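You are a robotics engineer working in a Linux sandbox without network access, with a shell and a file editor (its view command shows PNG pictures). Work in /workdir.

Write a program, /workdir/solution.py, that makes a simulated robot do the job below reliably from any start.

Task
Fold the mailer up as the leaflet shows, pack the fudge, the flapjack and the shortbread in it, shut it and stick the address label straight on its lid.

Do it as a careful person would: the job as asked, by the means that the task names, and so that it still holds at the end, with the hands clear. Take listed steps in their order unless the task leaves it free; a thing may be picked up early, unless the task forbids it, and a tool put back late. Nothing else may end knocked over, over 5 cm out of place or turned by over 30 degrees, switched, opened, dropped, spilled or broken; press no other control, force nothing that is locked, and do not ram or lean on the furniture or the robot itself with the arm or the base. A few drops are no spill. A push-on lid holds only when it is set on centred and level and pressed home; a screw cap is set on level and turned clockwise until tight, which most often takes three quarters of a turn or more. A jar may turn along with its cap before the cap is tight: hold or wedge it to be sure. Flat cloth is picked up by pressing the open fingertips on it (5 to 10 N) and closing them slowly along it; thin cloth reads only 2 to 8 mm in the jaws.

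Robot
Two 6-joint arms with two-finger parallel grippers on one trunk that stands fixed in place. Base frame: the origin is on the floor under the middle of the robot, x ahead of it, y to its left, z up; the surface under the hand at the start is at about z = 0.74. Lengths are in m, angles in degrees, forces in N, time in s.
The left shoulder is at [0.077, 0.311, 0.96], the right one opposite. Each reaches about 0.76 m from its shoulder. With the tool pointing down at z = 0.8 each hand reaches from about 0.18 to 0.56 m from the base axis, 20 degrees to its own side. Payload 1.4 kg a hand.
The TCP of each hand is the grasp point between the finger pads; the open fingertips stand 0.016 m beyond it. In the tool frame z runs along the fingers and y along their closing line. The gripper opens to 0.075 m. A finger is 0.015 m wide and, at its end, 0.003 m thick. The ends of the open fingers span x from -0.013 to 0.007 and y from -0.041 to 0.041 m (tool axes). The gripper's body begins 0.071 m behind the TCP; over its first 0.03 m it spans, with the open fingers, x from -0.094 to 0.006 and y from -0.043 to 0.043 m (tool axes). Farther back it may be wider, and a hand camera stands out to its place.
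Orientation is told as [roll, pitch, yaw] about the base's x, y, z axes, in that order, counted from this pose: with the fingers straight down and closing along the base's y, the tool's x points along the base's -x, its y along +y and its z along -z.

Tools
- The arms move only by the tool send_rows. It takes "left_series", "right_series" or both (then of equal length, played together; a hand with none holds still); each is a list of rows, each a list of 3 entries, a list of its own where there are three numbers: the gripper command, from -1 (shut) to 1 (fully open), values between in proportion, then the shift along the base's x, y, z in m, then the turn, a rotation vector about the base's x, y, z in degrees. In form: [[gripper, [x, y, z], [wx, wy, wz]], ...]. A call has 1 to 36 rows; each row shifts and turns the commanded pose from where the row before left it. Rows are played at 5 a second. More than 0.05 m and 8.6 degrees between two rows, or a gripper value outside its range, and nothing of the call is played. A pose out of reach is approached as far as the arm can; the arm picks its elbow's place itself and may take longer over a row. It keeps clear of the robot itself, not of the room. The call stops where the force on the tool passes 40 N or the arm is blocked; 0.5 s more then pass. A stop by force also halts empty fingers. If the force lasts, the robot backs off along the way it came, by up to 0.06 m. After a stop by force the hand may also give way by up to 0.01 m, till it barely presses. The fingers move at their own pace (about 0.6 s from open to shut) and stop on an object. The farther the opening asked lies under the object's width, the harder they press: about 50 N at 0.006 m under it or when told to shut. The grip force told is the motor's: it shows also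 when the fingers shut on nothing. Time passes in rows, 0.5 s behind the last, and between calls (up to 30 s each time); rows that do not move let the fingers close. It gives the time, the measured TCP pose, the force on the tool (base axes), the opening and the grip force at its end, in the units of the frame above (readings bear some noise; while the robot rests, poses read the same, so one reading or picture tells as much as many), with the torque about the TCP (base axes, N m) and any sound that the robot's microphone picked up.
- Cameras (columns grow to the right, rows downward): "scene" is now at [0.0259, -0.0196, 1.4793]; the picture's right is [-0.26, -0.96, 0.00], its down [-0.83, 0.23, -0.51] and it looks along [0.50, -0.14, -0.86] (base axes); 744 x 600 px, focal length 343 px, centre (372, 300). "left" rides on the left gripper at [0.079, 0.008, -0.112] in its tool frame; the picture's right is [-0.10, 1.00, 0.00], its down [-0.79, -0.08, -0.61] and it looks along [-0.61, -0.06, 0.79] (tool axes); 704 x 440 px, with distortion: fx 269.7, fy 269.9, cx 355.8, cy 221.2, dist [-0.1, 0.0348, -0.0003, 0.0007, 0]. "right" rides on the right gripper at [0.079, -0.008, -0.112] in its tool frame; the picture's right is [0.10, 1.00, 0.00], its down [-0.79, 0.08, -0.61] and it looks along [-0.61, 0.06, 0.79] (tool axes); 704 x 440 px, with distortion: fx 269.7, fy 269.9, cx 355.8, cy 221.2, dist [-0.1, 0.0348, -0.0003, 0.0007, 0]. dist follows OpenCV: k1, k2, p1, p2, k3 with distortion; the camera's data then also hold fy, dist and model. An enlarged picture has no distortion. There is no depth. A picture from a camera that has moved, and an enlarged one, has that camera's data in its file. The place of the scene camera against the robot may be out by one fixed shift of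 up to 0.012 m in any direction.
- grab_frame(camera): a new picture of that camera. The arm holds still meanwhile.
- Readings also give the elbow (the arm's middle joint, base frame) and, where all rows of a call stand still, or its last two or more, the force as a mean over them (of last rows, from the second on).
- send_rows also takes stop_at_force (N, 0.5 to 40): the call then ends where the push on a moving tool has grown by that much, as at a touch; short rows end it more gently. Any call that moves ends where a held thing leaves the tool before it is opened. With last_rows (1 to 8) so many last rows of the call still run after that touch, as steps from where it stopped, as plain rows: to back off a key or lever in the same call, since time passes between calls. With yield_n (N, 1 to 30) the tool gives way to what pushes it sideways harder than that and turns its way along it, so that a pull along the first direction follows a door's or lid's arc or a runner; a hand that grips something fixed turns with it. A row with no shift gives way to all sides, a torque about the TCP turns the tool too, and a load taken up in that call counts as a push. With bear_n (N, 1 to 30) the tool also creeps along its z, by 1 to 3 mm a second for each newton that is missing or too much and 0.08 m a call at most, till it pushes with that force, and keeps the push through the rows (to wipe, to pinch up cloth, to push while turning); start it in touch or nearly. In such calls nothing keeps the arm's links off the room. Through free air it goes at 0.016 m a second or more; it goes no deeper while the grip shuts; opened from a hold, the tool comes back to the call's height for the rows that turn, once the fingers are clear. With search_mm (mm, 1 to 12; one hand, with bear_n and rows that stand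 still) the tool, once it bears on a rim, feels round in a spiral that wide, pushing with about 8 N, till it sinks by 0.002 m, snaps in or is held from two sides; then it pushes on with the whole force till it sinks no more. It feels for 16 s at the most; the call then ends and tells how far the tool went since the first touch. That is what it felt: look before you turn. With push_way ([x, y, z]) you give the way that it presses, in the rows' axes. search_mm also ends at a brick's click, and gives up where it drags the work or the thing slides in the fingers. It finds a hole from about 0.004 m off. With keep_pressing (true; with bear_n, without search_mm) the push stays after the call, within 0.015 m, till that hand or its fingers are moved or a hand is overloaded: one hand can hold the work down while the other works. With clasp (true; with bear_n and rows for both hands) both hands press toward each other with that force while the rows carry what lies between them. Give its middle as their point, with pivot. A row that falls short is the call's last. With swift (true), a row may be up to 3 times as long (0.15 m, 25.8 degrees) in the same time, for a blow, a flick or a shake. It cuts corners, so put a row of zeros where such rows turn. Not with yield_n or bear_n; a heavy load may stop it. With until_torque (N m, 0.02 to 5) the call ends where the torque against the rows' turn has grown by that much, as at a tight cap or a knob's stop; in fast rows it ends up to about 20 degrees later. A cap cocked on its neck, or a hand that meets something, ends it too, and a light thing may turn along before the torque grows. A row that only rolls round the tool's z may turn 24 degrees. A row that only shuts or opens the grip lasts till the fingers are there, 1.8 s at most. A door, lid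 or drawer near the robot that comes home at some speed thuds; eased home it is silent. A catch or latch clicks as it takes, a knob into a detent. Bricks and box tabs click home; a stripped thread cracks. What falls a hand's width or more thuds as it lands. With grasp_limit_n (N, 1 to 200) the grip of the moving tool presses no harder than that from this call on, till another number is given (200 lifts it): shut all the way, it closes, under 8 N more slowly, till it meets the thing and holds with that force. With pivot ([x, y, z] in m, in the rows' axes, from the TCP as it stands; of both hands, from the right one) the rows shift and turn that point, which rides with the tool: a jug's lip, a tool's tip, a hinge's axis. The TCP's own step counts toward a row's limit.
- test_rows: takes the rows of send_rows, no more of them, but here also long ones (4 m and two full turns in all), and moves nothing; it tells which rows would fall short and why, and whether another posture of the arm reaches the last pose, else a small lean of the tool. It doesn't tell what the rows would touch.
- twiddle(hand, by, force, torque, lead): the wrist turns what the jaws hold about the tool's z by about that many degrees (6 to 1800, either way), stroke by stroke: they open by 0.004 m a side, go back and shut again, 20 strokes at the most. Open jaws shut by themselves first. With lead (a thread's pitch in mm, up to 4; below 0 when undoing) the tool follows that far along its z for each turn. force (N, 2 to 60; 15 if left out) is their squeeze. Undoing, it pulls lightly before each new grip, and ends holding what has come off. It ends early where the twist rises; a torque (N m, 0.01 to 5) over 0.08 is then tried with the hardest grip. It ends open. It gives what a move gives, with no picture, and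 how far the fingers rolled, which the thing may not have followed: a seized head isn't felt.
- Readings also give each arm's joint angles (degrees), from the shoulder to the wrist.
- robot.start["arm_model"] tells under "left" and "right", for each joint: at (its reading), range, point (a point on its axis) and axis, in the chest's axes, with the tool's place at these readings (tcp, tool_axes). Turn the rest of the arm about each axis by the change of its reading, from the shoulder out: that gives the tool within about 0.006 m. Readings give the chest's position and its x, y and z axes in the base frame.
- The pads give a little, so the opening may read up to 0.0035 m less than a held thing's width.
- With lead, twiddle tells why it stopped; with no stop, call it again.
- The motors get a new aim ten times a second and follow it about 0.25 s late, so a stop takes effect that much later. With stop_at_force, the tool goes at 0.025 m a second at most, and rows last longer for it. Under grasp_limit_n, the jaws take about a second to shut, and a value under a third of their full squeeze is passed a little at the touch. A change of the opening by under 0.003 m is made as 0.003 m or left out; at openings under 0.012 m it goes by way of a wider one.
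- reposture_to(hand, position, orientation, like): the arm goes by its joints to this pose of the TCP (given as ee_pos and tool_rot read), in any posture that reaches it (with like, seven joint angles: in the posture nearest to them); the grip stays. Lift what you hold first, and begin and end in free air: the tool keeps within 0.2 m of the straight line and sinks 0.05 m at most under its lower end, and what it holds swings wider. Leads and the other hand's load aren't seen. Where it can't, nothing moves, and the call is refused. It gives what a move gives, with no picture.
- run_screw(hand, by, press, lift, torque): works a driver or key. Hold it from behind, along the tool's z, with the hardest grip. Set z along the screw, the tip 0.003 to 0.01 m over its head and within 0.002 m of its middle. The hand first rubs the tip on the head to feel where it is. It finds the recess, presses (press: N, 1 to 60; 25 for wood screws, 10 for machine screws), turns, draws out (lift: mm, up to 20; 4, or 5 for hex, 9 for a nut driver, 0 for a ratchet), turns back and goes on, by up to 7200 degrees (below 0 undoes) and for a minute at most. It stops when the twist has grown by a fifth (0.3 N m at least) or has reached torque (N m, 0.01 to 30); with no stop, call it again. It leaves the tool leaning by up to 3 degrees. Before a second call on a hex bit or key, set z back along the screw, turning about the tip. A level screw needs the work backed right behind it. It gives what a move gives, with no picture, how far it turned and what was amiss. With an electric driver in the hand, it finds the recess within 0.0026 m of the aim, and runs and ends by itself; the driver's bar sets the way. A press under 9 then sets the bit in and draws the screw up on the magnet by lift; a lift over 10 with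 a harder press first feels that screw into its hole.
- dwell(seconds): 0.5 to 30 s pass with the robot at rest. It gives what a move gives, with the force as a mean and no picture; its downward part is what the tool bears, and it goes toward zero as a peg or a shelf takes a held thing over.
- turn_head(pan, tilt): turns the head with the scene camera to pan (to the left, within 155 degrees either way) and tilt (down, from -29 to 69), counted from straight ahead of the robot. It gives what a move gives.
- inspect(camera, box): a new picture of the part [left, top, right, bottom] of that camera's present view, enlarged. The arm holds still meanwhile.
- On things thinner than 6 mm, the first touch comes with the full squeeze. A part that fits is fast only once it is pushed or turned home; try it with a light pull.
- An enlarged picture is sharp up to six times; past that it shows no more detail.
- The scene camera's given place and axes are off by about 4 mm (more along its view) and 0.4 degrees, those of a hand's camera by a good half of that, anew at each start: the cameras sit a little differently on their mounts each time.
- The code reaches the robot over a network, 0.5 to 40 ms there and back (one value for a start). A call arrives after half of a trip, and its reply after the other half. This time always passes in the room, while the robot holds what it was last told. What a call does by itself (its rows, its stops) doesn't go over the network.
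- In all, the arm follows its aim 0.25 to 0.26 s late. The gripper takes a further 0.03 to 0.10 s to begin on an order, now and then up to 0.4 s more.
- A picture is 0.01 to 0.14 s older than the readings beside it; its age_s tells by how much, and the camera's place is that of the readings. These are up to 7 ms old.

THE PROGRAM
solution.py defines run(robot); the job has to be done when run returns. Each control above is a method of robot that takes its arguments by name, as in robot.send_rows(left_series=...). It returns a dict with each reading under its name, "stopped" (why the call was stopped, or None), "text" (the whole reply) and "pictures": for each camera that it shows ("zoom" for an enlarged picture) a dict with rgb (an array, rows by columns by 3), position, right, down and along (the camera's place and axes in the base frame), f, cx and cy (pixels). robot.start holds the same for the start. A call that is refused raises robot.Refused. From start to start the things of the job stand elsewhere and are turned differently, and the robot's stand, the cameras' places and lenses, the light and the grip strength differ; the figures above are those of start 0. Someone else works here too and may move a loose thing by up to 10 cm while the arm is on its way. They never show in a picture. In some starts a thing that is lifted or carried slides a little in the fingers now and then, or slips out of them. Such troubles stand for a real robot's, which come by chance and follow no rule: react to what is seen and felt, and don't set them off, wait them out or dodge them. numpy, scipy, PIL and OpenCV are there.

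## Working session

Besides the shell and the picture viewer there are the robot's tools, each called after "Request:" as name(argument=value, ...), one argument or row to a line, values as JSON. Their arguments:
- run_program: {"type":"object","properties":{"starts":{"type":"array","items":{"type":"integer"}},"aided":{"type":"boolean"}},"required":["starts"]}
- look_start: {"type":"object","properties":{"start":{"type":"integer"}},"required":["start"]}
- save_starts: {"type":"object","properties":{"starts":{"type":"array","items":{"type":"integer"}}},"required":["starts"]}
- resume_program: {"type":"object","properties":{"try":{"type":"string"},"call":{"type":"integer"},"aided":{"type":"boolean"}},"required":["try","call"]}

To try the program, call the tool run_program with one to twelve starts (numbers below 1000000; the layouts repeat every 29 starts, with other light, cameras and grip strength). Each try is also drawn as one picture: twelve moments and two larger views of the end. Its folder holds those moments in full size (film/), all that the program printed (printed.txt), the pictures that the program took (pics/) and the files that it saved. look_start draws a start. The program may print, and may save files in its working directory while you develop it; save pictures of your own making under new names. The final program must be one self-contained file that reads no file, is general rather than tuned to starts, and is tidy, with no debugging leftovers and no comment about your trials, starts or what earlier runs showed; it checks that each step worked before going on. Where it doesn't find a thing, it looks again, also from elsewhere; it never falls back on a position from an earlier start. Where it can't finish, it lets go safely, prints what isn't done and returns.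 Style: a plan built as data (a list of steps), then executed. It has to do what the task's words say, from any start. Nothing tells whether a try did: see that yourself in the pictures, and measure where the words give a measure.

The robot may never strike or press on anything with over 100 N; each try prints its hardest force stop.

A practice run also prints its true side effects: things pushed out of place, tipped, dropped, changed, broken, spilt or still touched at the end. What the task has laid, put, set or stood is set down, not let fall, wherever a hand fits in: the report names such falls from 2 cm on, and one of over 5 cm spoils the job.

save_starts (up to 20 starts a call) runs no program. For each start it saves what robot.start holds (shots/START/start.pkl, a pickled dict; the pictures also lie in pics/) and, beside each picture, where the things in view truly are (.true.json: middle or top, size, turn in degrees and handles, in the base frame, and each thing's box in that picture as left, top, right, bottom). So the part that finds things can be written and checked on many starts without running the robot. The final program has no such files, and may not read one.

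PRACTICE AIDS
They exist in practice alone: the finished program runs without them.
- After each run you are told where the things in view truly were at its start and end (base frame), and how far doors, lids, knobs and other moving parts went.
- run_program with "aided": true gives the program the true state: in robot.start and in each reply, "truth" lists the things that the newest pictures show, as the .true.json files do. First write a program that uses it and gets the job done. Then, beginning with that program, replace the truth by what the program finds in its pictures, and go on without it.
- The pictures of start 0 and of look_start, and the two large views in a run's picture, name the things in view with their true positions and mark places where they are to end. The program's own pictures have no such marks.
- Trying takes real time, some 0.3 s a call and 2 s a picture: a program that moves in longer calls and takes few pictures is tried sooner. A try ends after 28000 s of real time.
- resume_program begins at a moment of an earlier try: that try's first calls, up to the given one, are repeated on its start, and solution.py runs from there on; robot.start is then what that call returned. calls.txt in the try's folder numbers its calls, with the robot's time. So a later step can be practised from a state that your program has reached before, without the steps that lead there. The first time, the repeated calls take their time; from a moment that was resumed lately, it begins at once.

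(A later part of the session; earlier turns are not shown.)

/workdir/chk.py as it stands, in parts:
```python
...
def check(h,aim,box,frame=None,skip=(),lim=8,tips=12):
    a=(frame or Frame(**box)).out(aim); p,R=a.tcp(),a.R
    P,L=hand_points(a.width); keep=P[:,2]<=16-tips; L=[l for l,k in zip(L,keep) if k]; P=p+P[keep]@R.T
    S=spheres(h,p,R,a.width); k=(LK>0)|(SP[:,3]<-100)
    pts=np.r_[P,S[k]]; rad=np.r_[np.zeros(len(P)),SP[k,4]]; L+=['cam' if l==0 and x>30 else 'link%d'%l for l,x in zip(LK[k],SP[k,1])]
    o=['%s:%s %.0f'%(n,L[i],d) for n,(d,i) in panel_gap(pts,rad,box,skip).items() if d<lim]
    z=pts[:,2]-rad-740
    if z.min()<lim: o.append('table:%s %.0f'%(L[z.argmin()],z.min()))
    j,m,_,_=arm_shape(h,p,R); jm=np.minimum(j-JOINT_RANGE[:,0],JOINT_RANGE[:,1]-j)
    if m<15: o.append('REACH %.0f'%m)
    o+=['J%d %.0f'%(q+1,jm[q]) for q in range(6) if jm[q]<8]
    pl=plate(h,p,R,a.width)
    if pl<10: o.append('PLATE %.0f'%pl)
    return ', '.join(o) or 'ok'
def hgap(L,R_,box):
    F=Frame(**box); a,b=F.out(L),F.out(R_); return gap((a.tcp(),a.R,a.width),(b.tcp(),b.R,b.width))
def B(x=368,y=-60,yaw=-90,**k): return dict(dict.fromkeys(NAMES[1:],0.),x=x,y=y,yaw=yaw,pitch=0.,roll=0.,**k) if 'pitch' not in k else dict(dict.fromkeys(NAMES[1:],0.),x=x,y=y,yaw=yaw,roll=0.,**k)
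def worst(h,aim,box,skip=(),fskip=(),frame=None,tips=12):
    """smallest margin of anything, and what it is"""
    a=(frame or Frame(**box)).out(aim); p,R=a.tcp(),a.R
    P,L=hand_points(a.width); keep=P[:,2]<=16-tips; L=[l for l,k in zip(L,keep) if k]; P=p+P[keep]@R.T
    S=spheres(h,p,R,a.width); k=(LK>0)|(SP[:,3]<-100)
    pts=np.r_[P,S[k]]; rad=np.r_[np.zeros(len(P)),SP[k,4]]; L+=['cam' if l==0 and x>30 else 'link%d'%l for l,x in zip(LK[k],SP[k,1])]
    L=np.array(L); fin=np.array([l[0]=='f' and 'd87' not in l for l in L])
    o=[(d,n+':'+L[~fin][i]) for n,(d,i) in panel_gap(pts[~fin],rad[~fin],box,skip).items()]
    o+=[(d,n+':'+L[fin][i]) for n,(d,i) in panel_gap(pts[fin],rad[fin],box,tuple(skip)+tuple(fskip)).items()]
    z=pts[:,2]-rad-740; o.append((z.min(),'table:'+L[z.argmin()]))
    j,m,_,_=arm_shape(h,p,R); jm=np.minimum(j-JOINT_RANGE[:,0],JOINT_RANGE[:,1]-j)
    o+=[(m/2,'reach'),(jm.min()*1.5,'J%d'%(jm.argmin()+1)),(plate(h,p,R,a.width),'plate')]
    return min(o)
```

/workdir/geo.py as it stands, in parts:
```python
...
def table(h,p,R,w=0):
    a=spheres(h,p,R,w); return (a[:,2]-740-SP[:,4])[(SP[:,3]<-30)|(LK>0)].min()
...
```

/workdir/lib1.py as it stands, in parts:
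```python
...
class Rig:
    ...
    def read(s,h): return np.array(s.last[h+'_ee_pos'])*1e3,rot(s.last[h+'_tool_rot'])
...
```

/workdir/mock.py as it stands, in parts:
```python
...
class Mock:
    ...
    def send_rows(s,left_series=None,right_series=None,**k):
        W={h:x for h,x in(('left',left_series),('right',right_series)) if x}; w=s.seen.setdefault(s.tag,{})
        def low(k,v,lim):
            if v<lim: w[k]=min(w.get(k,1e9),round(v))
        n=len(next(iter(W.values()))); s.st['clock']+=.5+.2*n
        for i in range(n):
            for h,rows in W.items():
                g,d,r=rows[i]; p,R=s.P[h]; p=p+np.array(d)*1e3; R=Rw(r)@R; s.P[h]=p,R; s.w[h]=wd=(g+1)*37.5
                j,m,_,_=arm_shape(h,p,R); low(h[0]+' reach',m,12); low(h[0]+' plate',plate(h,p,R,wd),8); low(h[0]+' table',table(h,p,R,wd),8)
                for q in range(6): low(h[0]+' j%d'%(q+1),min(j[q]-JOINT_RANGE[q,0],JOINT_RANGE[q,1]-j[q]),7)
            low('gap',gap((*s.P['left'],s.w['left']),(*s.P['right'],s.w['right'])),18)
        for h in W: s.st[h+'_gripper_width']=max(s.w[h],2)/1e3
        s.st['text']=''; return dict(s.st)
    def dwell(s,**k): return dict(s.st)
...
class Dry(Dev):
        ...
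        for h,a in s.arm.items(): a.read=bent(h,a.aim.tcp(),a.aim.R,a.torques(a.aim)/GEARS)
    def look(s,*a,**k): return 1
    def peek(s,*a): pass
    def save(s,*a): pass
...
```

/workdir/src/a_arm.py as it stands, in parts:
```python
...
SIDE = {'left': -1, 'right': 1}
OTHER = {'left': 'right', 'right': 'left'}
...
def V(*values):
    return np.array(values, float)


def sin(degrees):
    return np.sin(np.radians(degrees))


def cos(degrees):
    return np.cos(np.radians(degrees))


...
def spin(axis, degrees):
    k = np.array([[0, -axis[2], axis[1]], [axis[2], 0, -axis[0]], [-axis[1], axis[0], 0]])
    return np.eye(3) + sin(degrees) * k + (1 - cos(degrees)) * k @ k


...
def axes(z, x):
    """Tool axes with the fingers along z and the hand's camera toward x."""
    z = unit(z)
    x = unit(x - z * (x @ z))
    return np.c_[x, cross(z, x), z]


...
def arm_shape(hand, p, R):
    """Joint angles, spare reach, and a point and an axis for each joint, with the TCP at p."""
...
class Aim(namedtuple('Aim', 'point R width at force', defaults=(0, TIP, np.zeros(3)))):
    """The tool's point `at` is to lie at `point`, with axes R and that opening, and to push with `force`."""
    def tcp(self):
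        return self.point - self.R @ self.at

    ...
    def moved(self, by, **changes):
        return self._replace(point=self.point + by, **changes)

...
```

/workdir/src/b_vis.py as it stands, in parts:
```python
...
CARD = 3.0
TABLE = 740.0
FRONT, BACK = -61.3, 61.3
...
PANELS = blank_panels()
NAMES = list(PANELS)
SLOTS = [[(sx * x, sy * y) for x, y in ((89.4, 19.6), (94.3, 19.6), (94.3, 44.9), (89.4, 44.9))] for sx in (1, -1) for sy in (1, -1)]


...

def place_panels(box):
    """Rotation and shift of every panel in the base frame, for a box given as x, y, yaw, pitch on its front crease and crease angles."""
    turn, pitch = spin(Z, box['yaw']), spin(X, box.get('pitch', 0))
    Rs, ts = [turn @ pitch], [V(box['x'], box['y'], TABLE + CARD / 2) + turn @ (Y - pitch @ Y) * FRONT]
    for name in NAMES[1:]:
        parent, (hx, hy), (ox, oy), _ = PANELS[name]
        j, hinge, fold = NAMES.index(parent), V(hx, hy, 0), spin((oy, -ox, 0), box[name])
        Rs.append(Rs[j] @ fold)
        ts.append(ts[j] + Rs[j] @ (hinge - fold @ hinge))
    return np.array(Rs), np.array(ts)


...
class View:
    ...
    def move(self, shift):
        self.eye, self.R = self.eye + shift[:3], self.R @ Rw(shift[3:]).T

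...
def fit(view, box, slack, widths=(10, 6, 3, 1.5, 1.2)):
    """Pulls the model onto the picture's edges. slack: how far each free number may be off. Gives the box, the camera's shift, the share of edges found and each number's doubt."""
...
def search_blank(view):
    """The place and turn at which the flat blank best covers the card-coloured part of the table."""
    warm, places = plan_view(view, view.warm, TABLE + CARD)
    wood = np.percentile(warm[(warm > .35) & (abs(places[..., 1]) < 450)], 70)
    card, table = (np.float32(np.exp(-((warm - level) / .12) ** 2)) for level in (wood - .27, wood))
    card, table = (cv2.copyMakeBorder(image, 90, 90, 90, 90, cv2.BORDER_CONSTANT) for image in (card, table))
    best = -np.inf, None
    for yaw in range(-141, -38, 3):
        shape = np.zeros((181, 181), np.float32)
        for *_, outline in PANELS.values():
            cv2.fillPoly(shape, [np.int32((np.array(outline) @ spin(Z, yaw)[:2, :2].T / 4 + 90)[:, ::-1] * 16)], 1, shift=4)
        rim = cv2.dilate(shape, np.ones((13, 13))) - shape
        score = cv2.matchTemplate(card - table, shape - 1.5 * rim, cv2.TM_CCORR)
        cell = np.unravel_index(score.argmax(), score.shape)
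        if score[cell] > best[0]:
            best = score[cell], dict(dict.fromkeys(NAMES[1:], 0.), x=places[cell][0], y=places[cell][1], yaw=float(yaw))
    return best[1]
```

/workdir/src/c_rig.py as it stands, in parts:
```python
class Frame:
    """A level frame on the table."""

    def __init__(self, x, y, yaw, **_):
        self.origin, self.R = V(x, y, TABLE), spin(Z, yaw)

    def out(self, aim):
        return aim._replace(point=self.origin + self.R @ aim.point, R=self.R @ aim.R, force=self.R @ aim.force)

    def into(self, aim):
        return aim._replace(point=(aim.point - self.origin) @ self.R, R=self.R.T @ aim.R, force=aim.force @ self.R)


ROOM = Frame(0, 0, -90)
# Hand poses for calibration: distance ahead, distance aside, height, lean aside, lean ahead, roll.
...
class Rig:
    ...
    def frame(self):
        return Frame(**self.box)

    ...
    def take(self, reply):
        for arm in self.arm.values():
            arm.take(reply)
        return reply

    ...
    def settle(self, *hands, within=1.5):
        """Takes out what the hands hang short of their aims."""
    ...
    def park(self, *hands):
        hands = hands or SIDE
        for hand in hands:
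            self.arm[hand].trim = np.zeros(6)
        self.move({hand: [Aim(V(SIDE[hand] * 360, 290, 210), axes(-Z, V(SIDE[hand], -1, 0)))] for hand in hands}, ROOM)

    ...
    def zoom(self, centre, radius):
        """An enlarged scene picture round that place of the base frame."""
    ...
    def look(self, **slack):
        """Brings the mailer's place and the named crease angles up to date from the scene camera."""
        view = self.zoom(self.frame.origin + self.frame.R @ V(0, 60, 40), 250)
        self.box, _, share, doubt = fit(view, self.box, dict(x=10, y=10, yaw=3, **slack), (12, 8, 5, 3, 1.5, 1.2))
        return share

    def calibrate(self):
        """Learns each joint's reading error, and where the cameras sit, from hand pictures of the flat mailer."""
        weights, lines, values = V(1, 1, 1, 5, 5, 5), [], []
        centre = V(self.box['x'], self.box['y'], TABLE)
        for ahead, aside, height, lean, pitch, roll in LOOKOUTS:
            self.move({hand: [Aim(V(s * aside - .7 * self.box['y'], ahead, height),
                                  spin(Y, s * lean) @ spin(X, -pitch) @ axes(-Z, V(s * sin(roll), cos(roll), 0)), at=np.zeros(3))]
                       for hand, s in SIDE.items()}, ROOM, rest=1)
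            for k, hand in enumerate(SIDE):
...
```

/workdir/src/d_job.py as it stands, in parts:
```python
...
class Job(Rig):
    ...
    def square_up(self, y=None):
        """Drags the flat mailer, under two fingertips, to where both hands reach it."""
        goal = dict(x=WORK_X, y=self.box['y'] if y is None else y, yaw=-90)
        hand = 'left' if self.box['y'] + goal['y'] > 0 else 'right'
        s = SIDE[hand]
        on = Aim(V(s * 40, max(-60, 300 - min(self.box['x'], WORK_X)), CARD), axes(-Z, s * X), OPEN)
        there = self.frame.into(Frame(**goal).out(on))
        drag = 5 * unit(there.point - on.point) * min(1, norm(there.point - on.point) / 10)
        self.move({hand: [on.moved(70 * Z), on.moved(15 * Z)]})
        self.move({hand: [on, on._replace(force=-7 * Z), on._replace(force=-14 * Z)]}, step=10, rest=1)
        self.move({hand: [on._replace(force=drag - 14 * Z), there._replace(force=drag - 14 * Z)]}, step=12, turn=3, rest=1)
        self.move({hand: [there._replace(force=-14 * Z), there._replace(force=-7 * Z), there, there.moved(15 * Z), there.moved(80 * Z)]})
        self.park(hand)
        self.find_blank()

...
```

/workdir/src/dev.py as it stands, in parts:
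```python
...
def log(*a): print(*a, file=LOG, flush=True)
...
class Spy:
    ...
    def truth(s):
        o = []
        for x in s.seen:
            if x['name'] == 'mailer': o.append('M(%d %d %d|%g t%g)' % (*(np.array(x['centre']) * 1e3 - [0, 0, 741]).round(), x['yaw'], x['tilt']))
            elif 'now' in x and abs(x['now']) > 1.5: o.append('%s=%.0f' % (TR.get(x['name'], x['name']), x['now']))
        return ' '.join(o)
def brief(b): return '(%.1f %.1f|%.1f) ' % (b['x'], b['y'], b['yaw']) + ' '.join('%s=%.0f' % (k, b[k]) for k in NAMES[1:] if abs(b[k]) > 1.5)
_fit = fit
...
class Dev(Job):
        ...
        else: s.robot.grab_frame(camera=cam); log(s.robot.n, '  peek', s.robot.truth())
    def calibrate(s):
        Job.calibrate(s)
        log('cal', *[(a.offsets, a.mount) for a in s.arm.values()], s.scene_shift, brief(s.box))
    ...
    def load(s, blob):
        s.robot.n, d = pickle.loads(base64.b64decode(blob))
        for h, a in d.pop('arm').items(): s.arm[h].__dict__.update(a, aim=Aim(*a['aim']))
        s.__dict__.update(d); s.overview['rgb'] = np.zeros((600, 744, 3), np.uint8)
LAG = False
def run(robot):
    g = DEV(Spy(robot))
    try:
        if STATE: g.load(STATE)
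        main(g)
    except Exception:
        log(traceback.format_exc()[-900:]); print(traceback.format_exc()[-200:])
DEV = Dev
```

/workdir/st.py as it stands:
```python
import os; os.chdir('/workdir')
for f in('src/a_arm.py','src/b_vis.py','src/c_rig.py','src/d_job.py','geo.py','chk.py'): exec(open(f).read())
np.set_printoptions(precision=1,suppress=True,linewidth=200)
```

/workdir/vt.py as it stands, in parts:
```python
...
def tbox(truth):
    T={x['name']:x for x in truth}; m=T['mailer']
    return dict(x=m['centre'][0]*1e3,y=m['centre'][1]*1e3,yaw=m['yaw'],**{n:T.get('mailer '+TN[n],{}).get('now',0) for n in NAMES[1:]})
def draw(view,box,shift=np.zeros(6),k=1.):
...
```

```bash
cd /workdir; python3 - <<'E'
s=open('/workdir/src/b_vis.py').read()
a=s.index('def place_panels'); b=s.index("    for name in NAMES[1:]:",a)
s=s[:a]+'''def base_pose(box):
    return spin(Z, box['yaw']) @ spin(Y, box['roll']) @ spin(X, box['pitch']), V(box['x'], box['y'], TABLE + box['z'])


def place_panels(box):
    """Rotation and shift of every panel in the base frame, for a box given as its base's pose and its crease angles."""
    R, origin = base_pose(box)
    Rs, ts = [R], [origin + R[:, 2] * CARD / 2]
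'''+s[b:]
s=s.replace("best = score[cell], dict(dict.fromkeys(NAMES[1:], 0.), x=","best = score[cell], dict(FLAT, x=")
s=s.replace("NAMES = list(PANELS)\n","NAMES = list(PANELS)\nFLAT = dict.fromkeys(NAMES[1:] + ['z', 'roll', 'pitch'], 0.)\n")
open('/workdir/src/b_vis.py','w').write(s)
s=open('/workdir/src/c_rig.py').read()
s=s.replace('''    """A level frame on the table."""

    def __init__(self, x, y, yaw, **_):
        self.origin, self.R = V(x, y, TABLE), spin(Z, yaw)
''','''    """The frame of a panel of the mailer: as the mailer's own while all lies flat, and folded along with the panel."""

    def __init__(self, box, panel='base'):
        self.R, middle = (each[NAMES.index(panel)] for each in place_panels(box))
        self.origin = middle - self.R[:, 2] * CARD / 2
''').replace("ROOM = Frame(0, 0, -90)","ROOM = Frame(dict(FLAT, x=0, y=0, yaw=-90))").replace("Frame(**self.box)","Frame(self.box)").replace("Frame(**box)","Frame(box)")
open('/workdir/src/c_rig.py','w').write(s)
s=open('/workdir/chk.py').read().replace("Frame(**box)","Frame(box)")
a=s.index('def B('); b=s.index('def worst')
s=s[:a]+"def B(x=368,y=-60,yaw=-90,**k): return dict(FLAT,x=x,y=y,yaw=yaw,**k)\n"+s[b:]
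open('/workdir/chk.py','w').write(s)
s=open('/workdir/src/dev.py').read()
s=s.replace("s.__dict__.update(d); ","s.__dict__.update(d); s.box = dict(FLAT, **s.box); ")
open('/workdir/src/dev.py','w').write(s)
s=open('/workdir/src/d_job.py').read().replace("Frame(**goal)","Frame(dict(FLAT, **goal))")
open('/workdir/src/d_job.py','w').write(s)
s=open('/workdir/mock.py').read().replace("dict(dict.fromkeys(NAMES[1:],0.),","dict(FLAT,")
open('/workdir/mock.py','w').write(s)
s=open('/workdir/vt.py').read().replace("return dict(x=m","return dict(z=0,roll=0,pitch=0,x=m")
open('/workdir/vt.py','w').write(s)
E
cat > /tmp/t.py <<'E'
exec(open('/workdir/st.py').read())
al=28
ear=Aim(V(-120,61.3+48,1.5),axes(V(cos(al),-sin(al),0),-Y),40)
def hold(lean,x=50): return Aim(V(x,-61.3-28,1.5),axes(V(-sin(lean),cos(lean),0),X))
for y0 in(-138,-40,90):
  for roll,pitch,dyaw in((20,0,0),(30,0,0),(40,0,0),(20,15,0),(30,15,0),(40,15,0),(20,15,15),(30,0,15),(20,0,25)):
    b=B(y=y0,roll=roll,pitch=pitch,yaw=-90+dyaw,z=244*sin(roll)+20+60*sin(pitch),front=75)
    F=Frame(b); L=F.into(Frame(b,'bearL').out(ear)); o=[]
    for lean in(0,):
        R_=F.into(Frame(b,'front').out(hold(lean))); o+=[check('right',R_,b,skip=('front',)),round(hgap(L,R_,b))]
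    a=F.out(L); print(y0,roll,pitch,dyaw,arm_shape('left',a.tcp(),a.R)[0].round(),check('left',L,b,skip=('bearL','wingL')),'|',*o)
E
python3 /tmp/t.py
```

```text
-138 20 0 0 [ 20.  86.  14. 108.  20. -20.] REACH -74, J4 -20 | ok 212
-138 30 0 0 [ 22.  78.  14. 108.  28.  -7.] REACH -82, J4 -20 | ok 212
-138 40 0 0 [ 24.  71.  14. 110.  36.   3.] REACH -106, J4 -22 | ok 212
-138 20 15 0 [ 22.  78.  14. 105.  26. -22.] REACH -71, J4 -17 | ok 212
-138 30 15 0 [ 25.  71.  14. 107.  34. -12.] REACH -96, J4 -19 | ok 212
-138 40 15 0 [ 28.  66.  14. 111.  42.  -5.] REACH -132, J4 -23 | ok 212
-138 20 15 15 [19. 54. 59. 58. 25.  7.] ok | ok 212
-138 30 0 15 [19. 58. 49. 69. 26. 20.] ok | ok 212
-138 20 0 25 [ 16.  42. 101.   5.  21.  43.] ok | ok 212
-40 20 0 0 [ 10.  87.  14. 125.  26. -40.] REACH -67, J4 -37 | ok 212
-40 30 0 0 [ 12.  79.  14. 122.  32. -24.] REACH -69, J4 -34 | ok 212
-40 40 0 0 [ 15.  71.  14. 121.  39. -11.] REACH -87, J4 -33 | ok 212
-40 20 15 0 [ 12.  79.  14. 120.  30. -41.] REACH -59, J4 -32 | ok 212
-40 30 15 0 [ 15.  71.  14. 119.  37. -28.] REACH -77, J4 -31 | ok 212
-40 40 15 0 [ 19.  66.  14. 120.  45. -17.] REACH -106, J4 -32 | ok 212
-40 20 15 15 [  8.  56.  54.  84.  25. -20.] J4 4 | ok 212
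-40 30 0 15 [ 7. 60. 45. 92. 28. -5.] J4 -4 | ok 212
-40 20 0 25 [ 3. 46. 90. 49. 18.  4.] ok | ok 212
90 20 0 0 [ -4.  89.  14. 137.  37. -55.] REACH -69, J4 -49 | ok 212
90 30 0 0 [ -2.  80.  14. 134.  41. -41.] REACH -69, J4 -46 | ok 212
90 40 0 0 [  1.  72.  14. 133.  47. -28.] REACH -80, J4 -45 | ok 212
90 20 15 0 [ -2.  80.  14. 134.  39. -59.] REACH -60, J4 -46 | ok 212
90 30 15 0 [  2.  72.  14. 132.  44. -45.] REACH -70, J4 -44 | ok 212
90 40 15 0 [  5.  65.  14. 131.  50. -33.] REACH -90, J4 -43 | ok 212
90 20 15 15 [ -8.  69.  33. 118.  33. -49.] REACH 7, J4 -30 | ok 212
90 30 0 15 [ -8.  78.  14. 129.  35. -31.] REACH -3, J4 -41 | ok 212
90 20 0 25 [-15.  61.  66.  99.  26. -40.] J4 -11 | ok 212
```

```bash
cd /workdir; python3 - <<'E'
s=open('/workdir/src/b_vis.py').read()
a=s.index('def base_pose'); b=s.index("    for name in NAMES[1:]:",a)
s=s[:a]+'''def place_panels(box):
    """Rotation and shift of every panel in the base frame. A box is its place, its roll, its pitch on the front crease and its crease angles."""
    turn, pitch = spin(Z, box['yaw']) @ spin(Y, box['roll']), spin(X, box['pitch'])
    Rs, ts = [turn @ pitch], [V(box['x'], box['y'], TABLE + box['z']) + turn @ (Z * CARD / 2 + (Y - pitch @ Y) * FRONT)]
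'''+s[b:]
open('/workdir/src/b_vis.py','w').write(s)
s=open('/workdir/src/c_rig.py').read()
s=s.replace('''        return Frame(self.box)

''','''        return Frame(dict(self.box, z=0, roll=0, pitch=0))

    def on(self, panel, aim, **changes):
        """An aim at the flat blank, carried along with that panel."""
        return self.frame.into(Frame(dict(self.box, **changes), panel).out(aim))

''')
a=s.index('    def look('); b=s.index('    def calibrate')
s=s[:a]+'''    def look(self, guesses=({},), **slack):
        """Brings the mailer's place and the named angles up to date from the scene camera, by the guess that fits best."""
        view = self.zoom(self.frame.origin + self.frame.R @ V(0, 40, 70), 250)
        fits = [fit(view, dict(self.box, **guess), {'x': 10, 'y': 10, 'yaw': 3, **slack}, (12, 8, 5, 3, 1.5, 1.2)) for guess in guesses]
        self.box, _, share, doubt = max(fits, key=lambda each: each[2])
        return share

    def wait(self, seconds):
        self.take(self.robot.dwell(seconds=seconds))

'''+s[b:]
open('/workdir/src/c_rig.py','w').write(s)
s=open('/workdir/src/dev.py').read()
s=s.replace("for k in NAMES[1:] if abs(b[k]) > 1.5)","for k in FLAT if abs(b[k]) > 1.5)")
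s=s.replace("    def calibrate(s):","    def wait(s, t): Job.wait(s, t); log(s.robot.n, 'wait', t, s.robot.truth())\n    def calibrate(s):")
open('/workdir/src/dev.py','w').write(s)
s=open('/workdir/mock.py').read()
s=s.replace("    def look(s,*a,**k): return 1","    def look(s,guesses=({},),**k): s.box.update(guesses[len(guesses)//2]); return 1")
open('/workdir/mock.py','w').write(s)
E
cat >> src/d_job.py <<'E'
    def fold_back(self, hand='left'):
        """One hand presses the raised front wall flat, which tips the blank up; the other takes a back ear and folds the back wall over."""
        other, s = OTHER[hand], SIDE[hand]
        tip = Aim(V(-s * 45, FRONT, CARD), spin(Y, -s * 15) @ axes(-Z, -s * X))
        angle = self.box['front']
        high = tip.moved(58 * V(0, -cos(angle), sin(angle)) + 8 * Y)
        low = tip.moved(-44 * Y)
        self.move({other: [high.moved(60 * Z), high]})
        self.move({other: [low, low._replace(force=-8 * Z)]}, step=8, rest=1)
        self.look([dict(pitch=angle - 8)], pitch=8, front=8, back=2, lid=2)
        self.save('seesaw')

        def ear(back=0, width=0, **changes):
            tool = axes(V(-s * cos(28), -sin(28), 0), -Y)
            return self.on('bear' + 'LR'[s > 0], Aim(V(s * 120, BACK + 48, CARD / 2) - back * tool[:, 2], tool, width), **changes)

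        self.move({hand: [ear(110, 50), ear(50, 50)]})
        self.settle(hand)
        self.move({hand: [ear(0, 50)]}, step=20)
        self.peek(hand)
        self.move({hand: [ear()]}, rest=1, grasp_limit_n=200)
        self.move({other: [low, high, high.moved(V(-s * 40, -10, 60))]})
        self.park(other)
        pitch = self.box['pitch']
        self.move({hand: [ear(pitch=pitch * (1 - u), back=90 * u) for u in ()] or [ear(0, 0, pitch=pitch * (1 - u), **{'back': 0}) for u in ()]}) if False else None
E
python3 - <<'E'
s=open('/workdir/src/d_job.py').read()
s=s.replace("def ear(back=0, width=0","def ear(short=0, width=0").replace("- back * tool","- short * tool")
s=s[:s.index("        self.move({hand: [ear(pitch=pitch * (1 - u), back=90")]
s+='''        self.move({hand: [ear(pitch=pitch * (1 - u), back=90 * u) for u in np.linspace(0, 1, 7)]})
        self.box.update(pitch=0., front=angle)
        self.move({hand: [ear(back=back) for back in (105, 120, 135)]}, rest=1)
        self.wait(12)
        self.peek()
        self.move({hand: [ear(back=back) for back in (120, 100, 82)]}, rest=1)
        self.box['back'] = 82.
        self.move({hand: [ear(0, 40), ear(0, 40), ear(80, 40)]})
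        self.park(hand)
        self.look(back=6, lid=3, front=6, bearL=5, bearR=5)


'''
s=s.replace("\n\n\n    def fold_back","\n\n    def fold_back")
open('/workdir/src/d_job.py','w').write(s)
E
cat > e.py <<'E'
def main(g):
    g.box.update(front=54.)
    g.look([dict(front=a) for a in (40,55,70)],front=8)
    g.fold_back(); g.save('back')
E
./mk 023 front; python3 mock.py -138 -108 -15
```

```text
resume 023_start11 51
y0 -138.0 28s
   fold_back:673 {'l j4': -11, 'l reach': 11}
y0 -108.0 28s
   fold_back:673 {'l j4': -21, 'l reach': 7}
y0 -15.0 28s
   fold_back:673 {'l j4': -45, 'l reach': -7}
   fold_back:675 {'l j4': -12}
   fold_back:677 {'l j4': 0}
   fold_back:681 {'l j4': 0}
```

```bash
cd /workdir; python3 - <<'E'
s=open('/workdir/src/d_job.py').read()
s=s.replace("Aim(V(s * 120, BACK + 48, CARD / 2) - short * tool[:, 2], tool, width)","Aim(V(s * (120 + short), BACK + 48, CARD / 2), tool, width)")
s=s.replace("[ear(110, 50), ear(50, 50)]","[ear(90, 50), ear(45, 50)]").replace("cos(28), -sin(28)","cos(25), -sin(25)")
open('/workdir/src/d_job.py','w').write(s)
E
./mk 023 front; python3 mock.py -138 -108 -15
```

```text
resume 023_start11 51
y0 -138.0 28s
   fold_back:683 {'l table': 3}
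   fold_back:686 {'l table': 4}
y0 -108.0 28s
   fold_back:673 {'l j4': 5}
   fold_back:683 {'l table': 3}
   fold_back:686 {'l table': 4}
y0 -15.0 28s
   fold_back:673 {'l j4': -19}
   fold_back:675 {'l j4': -5}
   fold_back:677 {'l j4': 4}
   fold_back:681 {'l j4': 4}
   fold_back:683 {'l table': 3}
   fold_back:686 {'l table': 4}
```

Request:
resume_program(
  try="023_start11",
  call=51,
  aided=true,
)

```text
start 11: the program ran to its end; ended at 102 s after 19 calls; force stops 0; side effects: none; picture: runs/026_start11/film.png
truly, at the start (base frame, m): mailer middle [0.342, -0.106, 0.741], turned -85.0 degrees; fudge middle [0.335, 0.254, 0.756], turned -86.0 degrees; mailer inside top [0.346, -0.106, 0.743], turned -85.0 degrees; flapjack middle [0.422, 0.264, 0.756], turned -83.0 degrees; shortbread middle [0.508, 0.275, 0.756], turned -80.0 degrees; address label middle [0.362, -0.491, 0.815], turned -59.0 degrees; orange t-shirt middle [0.321, 0.461, 0.751], its own corners (two of the hem, then the upper outer ends) [[0.44, 0.485, 0.753], [0.438, 0.42, 0.749], [0.352, 0.391, 0.749], [0.353, 0.534, 0.751]], the middle of its top edge [0.446, 0.464, 0.748], 27% lying open; mailer front wall middle [0.246, -0.114, 0.741], turned to 0.0 degrees (shut 90.0, open 0.0); mailer right front ear middle [0.257, -0.236, 0.741], turned to -0.0 degrees (shut 90.0, open 0.0); mailer right outer wall middle [0.352, -0.239, 0.741], turned to 0.0 degrees (shut 90.0, open 0.0); mailer right wall top middle [0.355, -0.277, 0.741], turned to 0.0 degrees (shut 90.0, open 0.0); mailer back wall middle [0.438, -0.099, 0.741], turned to -0.0 degrees (shut 90.0, open 0.0); mailer right back ear middle [0.446, -0.221, 0.741], turned to 0.0 degrees (shut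 90.0, open 0.0); mailer right inner wall middle [0.358, -0.314, 0.741], turned to 0.0 degrees (shut 90.0, open 0.0); mailer left front ear middle [0.237, 0.008, 0.741], turned to -0.0 degrees (shut 90.0, open 0.0); mailer left outer wall middle [0.331, 0.026, 0.741], turned to 0.0 degrees (shut 90.0, open 0.0)
truly, at the end (base frame, m): mailer middle [0.365, -0.104, 0.742], turned -85.0 degrees; fudge middle [0.335, 0.254, 0.756], turned -86.0 degrees; mailer inside top [0.369, -0.104, 0.743], turned -85.0 degrees; flapjack middle [0.42, 0.321, 0.756], turned -101.0 degrees; shortbread middle [0.508, 0.275, 0.756], turned -80.0 degrees; address label middle [0.362, -0.491, 0.815], turned -59.0 degrees; orange t-shirt middle [0.321, 0.462, 0.751], its own corners (two of the hem, then the upper outer ends) [[0.44, 0.485, 0.753], [0.439, 0.424, 0.75], [0.353, 0.392, 0.749], [0.353, 0.534, 0.751]], the middle of its top edge [0.446, 0.464, 0.747], 27% lying open; label feeder middle [0.394, -0.471, 0.777], turned -59.0 degrees; mailer right inner wall middle [0.384, -0.311, 0.742], turned to 0.1 degrees (shut 90.0, open 0.0); mailer right front ear middle [0.283, -0.234, 0.751], turned to 0.0 degrees (shut 90.0, open 0.0); mailer right wall top middle [0.38, -0.274, 0.742], turned to 0.1 degrees (shut 90.0, open 0.0); mailer right outer wall middle [0.377, -0.237, 0.742], turned to 0.1 degrees (shut 90.0, open 0.0); home bakes board middle [0.422, 0.264, 0.744], turned -83.0 degrees; mailer right back ear middle [0.47, -0.218, 0.742], turned to 0.3 degrees (shut 90.0, open 0.0); mailer front wall middle [0.271, -0.112, 0.751], turned to 16.4 degrees (shut 90.0, open 0.0); mailer left inner wall middle [0.347, 0.103, 0.742], turned to 0.1 degrees (shut 90.0, open 0.0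)
truly, parts that move: mailer front wall turns from 90 (shut) to 0 (open) degrees: 0 at the start, 0 to 54 on the way, 16.4 at the end; mailer right front ear turns from 90 (shut) to 0 (open) degrees: -0 at the start, -0 to -0 on the way, 0 at the end; mailer right outer wall turns from 90 (shut) to 0 (open) degrees: 0 at the start, 0 to 0.1 on the way, 0.1 at the end; mailer right wall top turns from 90 (shut) to 0 (open) degrees: 0 at the start, 0 to 0.1 on the way, 0.1 at the end; mailer back wall turns from 90 (shut) to 0 (open) degrees: -0 at the start, -1.2 to -0 on the way, -0.4 at the end; mailer right back ear turns from 90 (shut) to 0 (open) degrees: 0 at the start, 0 to 0.3 on the way, 0.3 at the end; mailer right inner wall turns from 90 (shut) to 0 (open) degrees: 0 at the start, 0 to 0.1 on the way, 0.1 at the end; mailer left front ear turns from 90 (shut) to 0 (open) degrees: -0 at the start, -0 to -0 on the way, 0 at the end
```

```bash
cd /workdir; cut -c1-200 runs/026_start11/log.txt; cat runs/026_start11/printed.txt; ls runs/026_start11/pics
```

```text
52   zoom M(366 -104 1|-85 t0) front=54
   fit (357.6 -108.4|-85.2) front=54 fearR=-3 q0.65 
   fit (357.6 -108.4|-85.2) front=54 fearR=-3 q0.65 
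   fit (357.8 -108.3|-85.3) front=70 fearR=-3 q0.63 front~8.0
53 65s fold_back:664 r [1.6 2.2 1.9][ 0.5 -0.2  0. ] F[2 0 4] w0.0/10 M(366 -104 1|-85 t0) front=54
54 68s fold_back:665 r [0.1 6.  1.4][0.8 0.1 0.2] F[0 2 8] w0.0/10 M(365 -104 2|-85 t1)
55   zoom M(365 -104 2|-85 t1)
   fit (358.0 -109.2|-85.4) front=54 fearR=-3 pitch=55 q0.40 lid~1.7
== saved seesaw at call 55 68s
56 71s fold_back:673 l [-0.6  0.6 -1.4][-0.5  0.2 -0.1] F[-2  6  0] w49.7/0 M(365 -104 1|-85 t1)
57 72s settle:510 l [-0.3 -0.3 -1.4][0.  0.  0.1] F[ 0  0 -1] w49.7/0 M(365 -104 1|-85 t1)
58 73s fold_back:675 l [ 0.3 -0.5  2. ][-0.  -0.3  0. ] F[ 0 10 -2] w49.7/0 M(365 -104 1|-85 t1)
59   peek M(365 -104 1|-85 t1)
60 74s fold_back:677 l [ 0.4 -0.9  0.9][-0.2 -0.3  0.2] F[ 0  1 -1] w0.0/41 M(365 -104 1|-85 t1)
61 76s fold_back:678 r [ 1.6 -0.3 -1.8][-0.4 -0.3 -0. ] F[-1  1 -3] w0.0/10 M(365 -104 1|-85 t0) front=16
63 80s fold_back:681 l [0.  2.2 6.1][ 0.4 -0.6 -0.1] F[0 2 2] w0.0/41 M(365 -104 1|-85 t0) front=16
64 82s fold_back:683 l [1.5 1.9 6.8][-0.1 -0.2 -0. ] F[0 2 1] w0.0/40 M(365 -104 1|-85 t0) front=16
65 wait 12 M(365 -104 1|-85 t0) front=16
66   zoom M(365 -104 1|-85 t0) front=16
67 98s fold_back:686 l [ 1.4 -0.7  5. ][ 0.6 -0.   0.1] F[ 0 -3  2] w0.0/41 M(365 -104 1|-85 t0) front=16
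68 99s fold_back:688 l [1.6 0.1 0.6][ 0.4 -0.3  0. ] F[ 2  0 -3] w40.0/0 M(365 -104 1|-85 t0)
70   zoom M(365 -104 1|-85 t0) front=16
   fit (357.8 -108.5|-85.4) front=49 back=71 lid=6 fearR=-3 bearR=-2 bearL=-7 q0.37 front~4.1 bearL~1.6 bearR~1.8
== saved back at call 70 102s
064_zoom.json
064_zoom.png
065_zoom.json
065_zoom.png
069_zoom.json
069_zoom.png
074_left.json
074_left.png
083_zoom.json
083_zoom.png
088_zoom.json
088_zoom.png
```

```bash
cd /workdir
cat > /tmp/t.py <<'E'
exec(open('/workdir/st.py').read())
def state(y0,D,phi,psi): return B(x=368-D+122.6*(1-cos(phi)),y=y0,z=122.6*sin(phi),pitch=-phi,back=phi,front=psi-phi)
def hold(b,sl,x=50,r=30): return Frame(b).into(Frame(b,'front').out(Aim(V(x,FRONT-r,1.5),axes(V(-sin(sl),cos(sl),0),X))))
for y0 in(-138,-15):
 for D in(70,):
  for sl in(30,45):
    o=[]
    for phi,psi in((0,90),(45,95),(95,100),(140,100),(140,115),(140,130),(150,120)):
        b=state(y0,D,phi,psi); o.append('%d/%d %s'%(phi,psi,check('right',hold(b,sl),b,skip=('front','fearR'))))
    print(y0,D,sl,' | '.join(o))
 for lean,away in((0,0),(20,0),(20,15),(35,15)):
    b=state(y0,70,95,100); p=Frame(b).into(Frame(b,'back').out(Aim(V(-70,BACK+58,3),spin(X,-away)@spin(Y,-lean)@axes(-Z,-X))))
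    print('  pin',lean,away,check('left',p,b,skip=('back',),lim=20),round(hgap(p,hold(b,45),b)))
E
python3 /tmp/t.py
```

```text
-138 70 30 0/90 ok | 45/95 ok | 95/100 ok | 140/100 ok | 140/115 REACH 10, J4 -11 | 140/130 REACH -45, J4 -33 | 150/120 REACH -18, J4 -24
-138 70 45 0/90 ok | 45/95 ok | 95/100 ok | 140/100 ok | 140/115 J4 -6 | 140/130 REACH -29, J4 -34 | 150/120 REACH -4, J4 -25
  pin 0 0 base:body 3, front:body 4, fearL:body 18, REACH -10, J4 8 16
  pin 20 0 base:body 3, front:body 0, lid:f+1 d20 17, fearL:link0 6, wingL:f+1 d20 18, outerL:body 4, table:f-1 d20 19 70
  pin 20 15 lid:f+1 d20 14, bearL:f+1 d20 18, wingL:f+1 d20 14, table:f+1 d20 17, REACH 5 79
  pin 35 15 lid:f+1 d20 10, bearL:f+1 d20 13, wingL:f+1 d20 10, table:f+1 d20 13 107
-15 70 30 0/90 ok | 45/95 ok | 95/100 ok | 140/100 ok | 140/115 REACH -8, J4 -14 | 140/130 REACH -63, J4 -25 | 150/120 REACH -36, J4 -16
-15 70 45 0/90 ok | 45/95 ok | 95/100 ok | 140/100 ok | 140/115 ok | 140/130 REACH -33, J4 -21 | 150/120 REACH -6, J4 -11
  pin 0 0 base:body 3, front:body 4, fearL:body 18 16
  pin 20 0 base:body 3, front:body 0, lid:f+1 d20 17, fearL:link0 6, wingL:f+1 d20 18, outerL:body 4, table:f-1 d20 19 70
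  pin 20 15 lid:f+1 d20 14, bearL:f+1 d20 18, wingL:f+1 d20 14, table:f+1 d20 17 79
  pin 35 15 lid:f+1 d20 10, bearL:f+1 d20 13, wingL:f+1 d20 10, table:f+1 d20 13 107
```

```bash
cd /workdir; python3 - <<'E'
s=open('/workdir/src/d_job.py').read()
s=s[:s.index("    def fold_back")]
s+='''    def hold(self, hand, width=0, out=0, **changes):
        """The grip on the front wall, leaning outward."""
        s = SIDE[hand]
        return self.on('front', Aim(V(s * 50, FRONT - 30 - out, CARD / 2), axes(V(-s * sin(35), cos(35), 0), s * X), width), **changes)

    def shift(self, by):
        self.box['x'], self.box['y'] = (self.frame.origin + self.frame.R @ by)[:2]

    def fold_back(self, hand='right'):
        """Pins the back wall to the table, and swings the base over it by the front wall."""
        other, s = OTHER[hand], SIDE[hand]
        self.move({hand: [self.hold(hand, 40, 110, front=65), self.hold(hand, 40, 55)]})
        self.move({hand: [self.hold(hand, 40)]})
        self.move({hand: [self.hold(hand)]}, rest=1, grasp_limit_n=200)
        self.move({hand: [self.hold(hand, front=75), self.hold(hand, front=90)]})
        self.move({hand: [self.hold(hand, front=90).moved(V(0, -70, 3))]}, step=20)
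        self.shift(-70 * Y)

        def swing(up, wall, push=np.zeros(3)):
            by = 2 * BACK * V(0, 1 - cos(up), sin(up))
            return self.hold(hand, pitch=-up, front=wall - up).moved(by, force=push)

        pin = Aim(V(-s * 70, BACK + 56, CARD), spin(X, -10) @ spin(Y, -s * 25) @ axes(-Z, -s * X))
        self.move({other: [pin.moved(90 * Z), pin.moved(15 * Z)]})
        self.move({other: [pin, pin._replace(force=-14 * Z)]}, step=8, rest=1)
        self.move({hand: [swing(up, 90 + up / 8, 2.5 * V(0, sin(up), cos(up))) for up in (15, 30, 45, 60, 75)] + [swing(86, 100, V(0, 4, -10))]}, step=20, rest=1)
        self.peek()
        self.move({other: [pin, pin.moved(V(-s * 20, 10, 30)), pin.moved(V(-s * 150, 20, 130))]})
        self.move({hand: [swing(up, 102, V(0, push, -down)) for up, push, down in ((100, 2, 9), (115, 1, 7), (130, 0, 6), (142, 0, 6))]}, step=20, rest=1)
        self.wait(12)
        self.peek()
        self.move({hand: [swing(up, wall, -down * Z) for up, wall, down in ((125, 102, 4), (105, 100, 3), (85, 98, 0), (60, 96, 0), (40, 94, 0), (20, 92, 0), (0, 90, 0))]}, step=20, rest=1)
        self.box.update(front=90., back=85.)
        self.move({hand: [self.hold(hand).moved(V(0, 70, 2)), self.hold(hand).moved(V(0, 70, 0))]}, step=20, rest=1)
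        self.shift(70 * Y)
        self.park(other)
        self.look(back=6, lid=3, front=3, bearL=5, bearR=5)


'''
open('/workdir/src/d_job.py','w').write(s)
E
./mk 023 front; python3 mock.py -138 -108 -15
```

```text
resume 023_start11 51
y0 -138.0 32s
   fold_back:668 {'r j3': -4}
   fold_back:669 {'r plate': 7, 'r j3': -4}
   fold_back:670 {'r j3': -1}
   fold_back:671 {'r j3': 6}
   fold_back:681 {'l table': -17}
y0 -108.0 31s
   fold_back:668 {'r j3': -3}
   fold_back:669 {'r plate': 7, 'r j3': -2}
   fold_back:670 {'r j3': 0}
   fold_back:671 {'r j3': 7}
   fold_back:681 {'l table': -13}
y0 -15.0 30s
   fold_back:669 {'r plate': 7}
   fold_back:681 {'l table': -2}
```

Request:
resume_program(
  try="023_start11",
  call=51,
  aided=true,
)

```text
start 11: the program ran to its end; ended at 66 s after 2 calls; force stops 0; side effects: none; picture: runs/027_start11/film.png
truly, at the start (base frame, m): mailer middle [0.342, -0.106, 0.741], turned -85.0 degrees; fudge middle [0.335, 0.254, 0.756], turned -86.0 degrees; mailer inside top [0.346, -0.106, 0.743], turned -85.0 degrees; flapjack middle [0.422, 0.264, 0.756], turned -83.0 degrees; shortbread middle [0.508, 0.275, 0.756], turned -80.0 degrees; address label middle [0.362, -0.491, 0.815], turned -59.0 degrees; orange t-shirt middle [0.321, 0.461, 0.751], its own corners (two of the hem, then the upper outer ends) [[0.44, 0.485, 0.753], [0.438, 0.42, 0.749], [0.352, 0.391, 0.749], [0.353, 0.534, 0.751]], the middle of its top edge [0.446, 0.464, 0.748], 27% lying open; mailer front wall middle [0.246, -0.114, 0.741], turned to 0.0 degrees (shut 90.0, open 0.0); mailer right front ear middle [0.257, -0.236, 0.741], turned to -0.0 degrees (shut 90.0, open 0.0); mailer right outer wall middle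 [0.352, -0.239, 0.741], turned to 0.0 degrees (shut 90.0, open 0.0); mailer right wall top middle [0.355, -0.277, 0.741], turned to 0.0 degrees (shut 90.0, open 0.0); mailer back wall middle [0.438, -0.099, 0.741], turned to -0.0 degrees (shut 90.0, open 0.0); mailer right back ear middle [0.446, -0.221, 0.741], turned to 0.0 degrees (shut 90.0, open 0.0); mailer right inner wall middle [0.358, -0.314, 0.741], turned to 0.0 degrees (shut 90.0, open 0.0); mailer left front ear middle [0.237, 0.008, 0.741], turned to -0.0 degrees (shut 90.0, open 0.0); mailer left outer wall middle [0.331, 0.026, 0.741], turned to 0.0 degrees (shut 90.0, open 0.0)
truly, at the end (base frame, m): mailer middle [0.366, -0.104, 0.742], turned -85.0 degrees; fudge middle [0.335, 0.254, 0.756], turned -86.0 degrees; mailer inside top [0.37, -0.104, 0.743], turned -85.0 degrees; flapjack middle [0.422, 0.264, 0.756], turned -83.0 degrees; shortbread middle [0.508, 0.275, 0.756], turned -80.0 degrees; address label middle [0.362, -0.491, 0.815], turned -59.0 degrees; mailer front wall middle [0.284, -0.111, 0.769], turned to 54.0 degrees (shut 90.0, open 0.0); mailer right front ear middle [0.296, -0.233, 0.768], turned to 0.0 degrees (shut 90.0, open 0.0); mailer right outer wall middle [0.377, -0.236, 0.742], turned to 0.0 degrees (shut 90.0, open 0.0); mailer right wall top middle [0.381, -0.274, 0.742], turned to 0.1 degrees (shut 90.0, open 0.0); mailer left front ear middle [0.274, 0.011, 0.768], turned to -0.0 degrees (shut 90.0, open 0.0); mailer right inner wall middle [0.384, -0.311, 0.742], turned to 0.1 degrees (shut 90.0, open 0.0); orange t-shirt middle [0.321, 0.461, 0.751], its own corners (two of the hem, then the upper outer ends) [[0.44, 0.485, 0.753], [0.438, 0.42, 0.749],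 [0.352, 0.391, 0.749], [0.353, 0.534, 0.751]], the middle of its top edge [0.446, 0.464, 0.748], 27% lying open; mailer right back ear middle [0.471, -0.218, 0.742], turned to 0.3 degrees (shut 90.0, open 0.0); mailer back wall middle [0.461, -0.095, 0.742], turned to -0.1 degrees (shut 90.0, open 0.0); mailer left outer wall middle [0.354, 0.029, 0.742], turned to 0.0 degrees (shut 90.0, open 0.0)
truly, parts that move: mailer front wall turns from 90 (shut) to 0 (open) degrees: 0 at the start, 0 to 54 on the way, 54 at the end; mailer right front ear turns from 90 (shut) to 0 (open) degrees: -0 at the start, -0 to -0 on the way, 0 at the end; mailer right outer wall turns from 90 (shut) to 0 (open) degrees: 0 at the start, 0 to 0 on the way, 0 at the end; mailer right wall top turns from 90 (shut) to 0 (open) degrees: 0 at the start, 0 to 0.1 on the way, 0.1 at the end; mailer back wall turns from 90 (shut) to 0 (open) degrees: -0 at the start, -0.1 to -0 on the way, -0.1 at the end; mailer right back ear turns from 90 (shut) to 0 (open) degrees: 0 at the start, 0 to 0.3 on the way, 0.3 at the end; mailer right inner wall turns from 90 (shut) to 0 (open) degrees: 0 at the start, 0 to 0.1 on the way, 0.1 at the end; mailer left front ear turns from 90 (shut) to 0 (open) degrees: -0 at the start, -0 to -0 on the way, -0 at the end
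~~^^^^^^^^^^^^^^^^^^^
  File "solution.py", line 498, in move
    raise Trouble('the arm was stopped: %s' % (reply['stopped'] or 'out of reach'))
<run_path>.Trouble: the arm was stopped: out of reach
```

```bash
cd /workdir; cat > lg <<'E'
#!/bin/bash
# lg [n]: log of the newest run
d=$(ls -d /workdir/runs/* | tail -1); echo $d; cut -c1-${2:-210} $d/log.txt | tail -${1:-200}; ls $d/pics | grep png | tr '\n' ' '
E
chmod +x lg; ./lg
```

```text
/workdir/runs/027_start11
52   zoom M(366 -104 1|-85 t0) front=54
   fit (357.6 -108.4|-85.2) front=54 fearR=-3 q0.65 
   fit (357.6 -108.4|-85.2) front=54 fearR=-3 q0.65 
   fit (357.8 -108.3|-85.3) front=70 fearR=-3 q0.63 front~8.0
53 66s fold_back:668 r [0. 0. 0.][0. 0. 0.] F[ 1 -1  2] w40.0/0 right hand out of reach, approached as far as the arm can: row 13 (row 13: joint 3 at its end (1 is at the shoulder); short by 0.019 m and 3.0 deg
Traceback (most recent call last):
  File "solution.py", line 764, in run
    main(g)
    ~~~~^^^
  File "solution.py", line 771, in main
    g.fold_back(); g.save('back')
    ~~~~~~~~~~~^^
  File "solution.py", line 668, in fold_back
    self.move({hand: [self.hold(hand, 40, 110, front=65), self.hold(hand, 40, 55)]})
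    ~~~~~~~~~^^^^^^^^^^^^^^^^^^^^^^^^^^^^^^^^^^^^^^^^^^^^^^^^^^^^^^^^^^^^^^^^^^^^^^^
  File "solution.py", line 731, in move
    try: return Job.move(s, paths, *a, **k)
                ~~~~~~~~^^^^^^^^^^^^^^^^^^^
  File "solution.py", line 498, in move
    raise Trouble('the arm was stopped: %s' % (reply['stopped'] or 'out of reach'))
<run_path>.Trouble: the arm was stopped: out of reach

064_zoom.png 065_zoom.png 
```

```bash
cd /workdir; python3 - <<'E'
s=open('/workdir/src/d_job.py').read()
s=s.replace("V(-s * sin(35), cos(35), 0)","V(-s * sin(20), cos(20), 0)").replace("[self.hold(hand, 40, 110, front=65), self.hold(hand, 40, 55)]","[self.hold(hand, 40, 55, front=80).moved(30 * Z), self.hold(hand, 40, 50)]")
s=s.replace("pin.moved(V(-s * 150, 20, 130))","pin.moved(V(-s * 120, 10, 130))").replace("V(0, -70, 3)","V(0, -60, 3)").replace("-70 * Y","-60 * Y").replace("V(0, 70, ","V(0, 60, ").replace("70 * Y","60 * Y")
open('/workdir/src/d_job.py','w').write(s)
s=open('/workdir/src/dev.py').read()
s=s.replace("log(traceback.format_exc()[-900:]); print(traceback.format_exc()[-200:])","import sys; e = sys.exc_info(); log('EXC', [(f.name, f.lineno) for f in traceback.extract_tb(e[2])], repr(e[1])); print(repr(e[1]))")
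open('/workdir/src/dev.py','w').write(s)
s=open('/workdir/mock.py').read()
s=s.replace("low(h[0]+' table',table(h,p,R,wd),8)","low(h[0]+' table',table(h,p,R,wd),-25)")
open('/workdir/mock.py','w').write(s)
E
./mk 023 front; python3 mock.py -138 -108 -15
```

```text
resume 023_start11 51
y0 -138.0 32s
   fold_back:668 {'r plate': 5, 'r j3': 1}
   fold_back:669 {'r j3': 1}
   fold_back:670 {'r j3': 2}
y0 -108.0 31s
   fold_back:668 {'r plate': 5, 'r j3': 5}
   fold_back:669 {'r j3': 5}
   fold_back:670 {'r j3': 6}
y0 -15.0 31s
   fold_back:668 {'r plate': 5}
   fold_back:685 {'r j4': -3, 'r reach': 1}
   fold_back:688 {'r reach': 10, 'r j4': 3}
```

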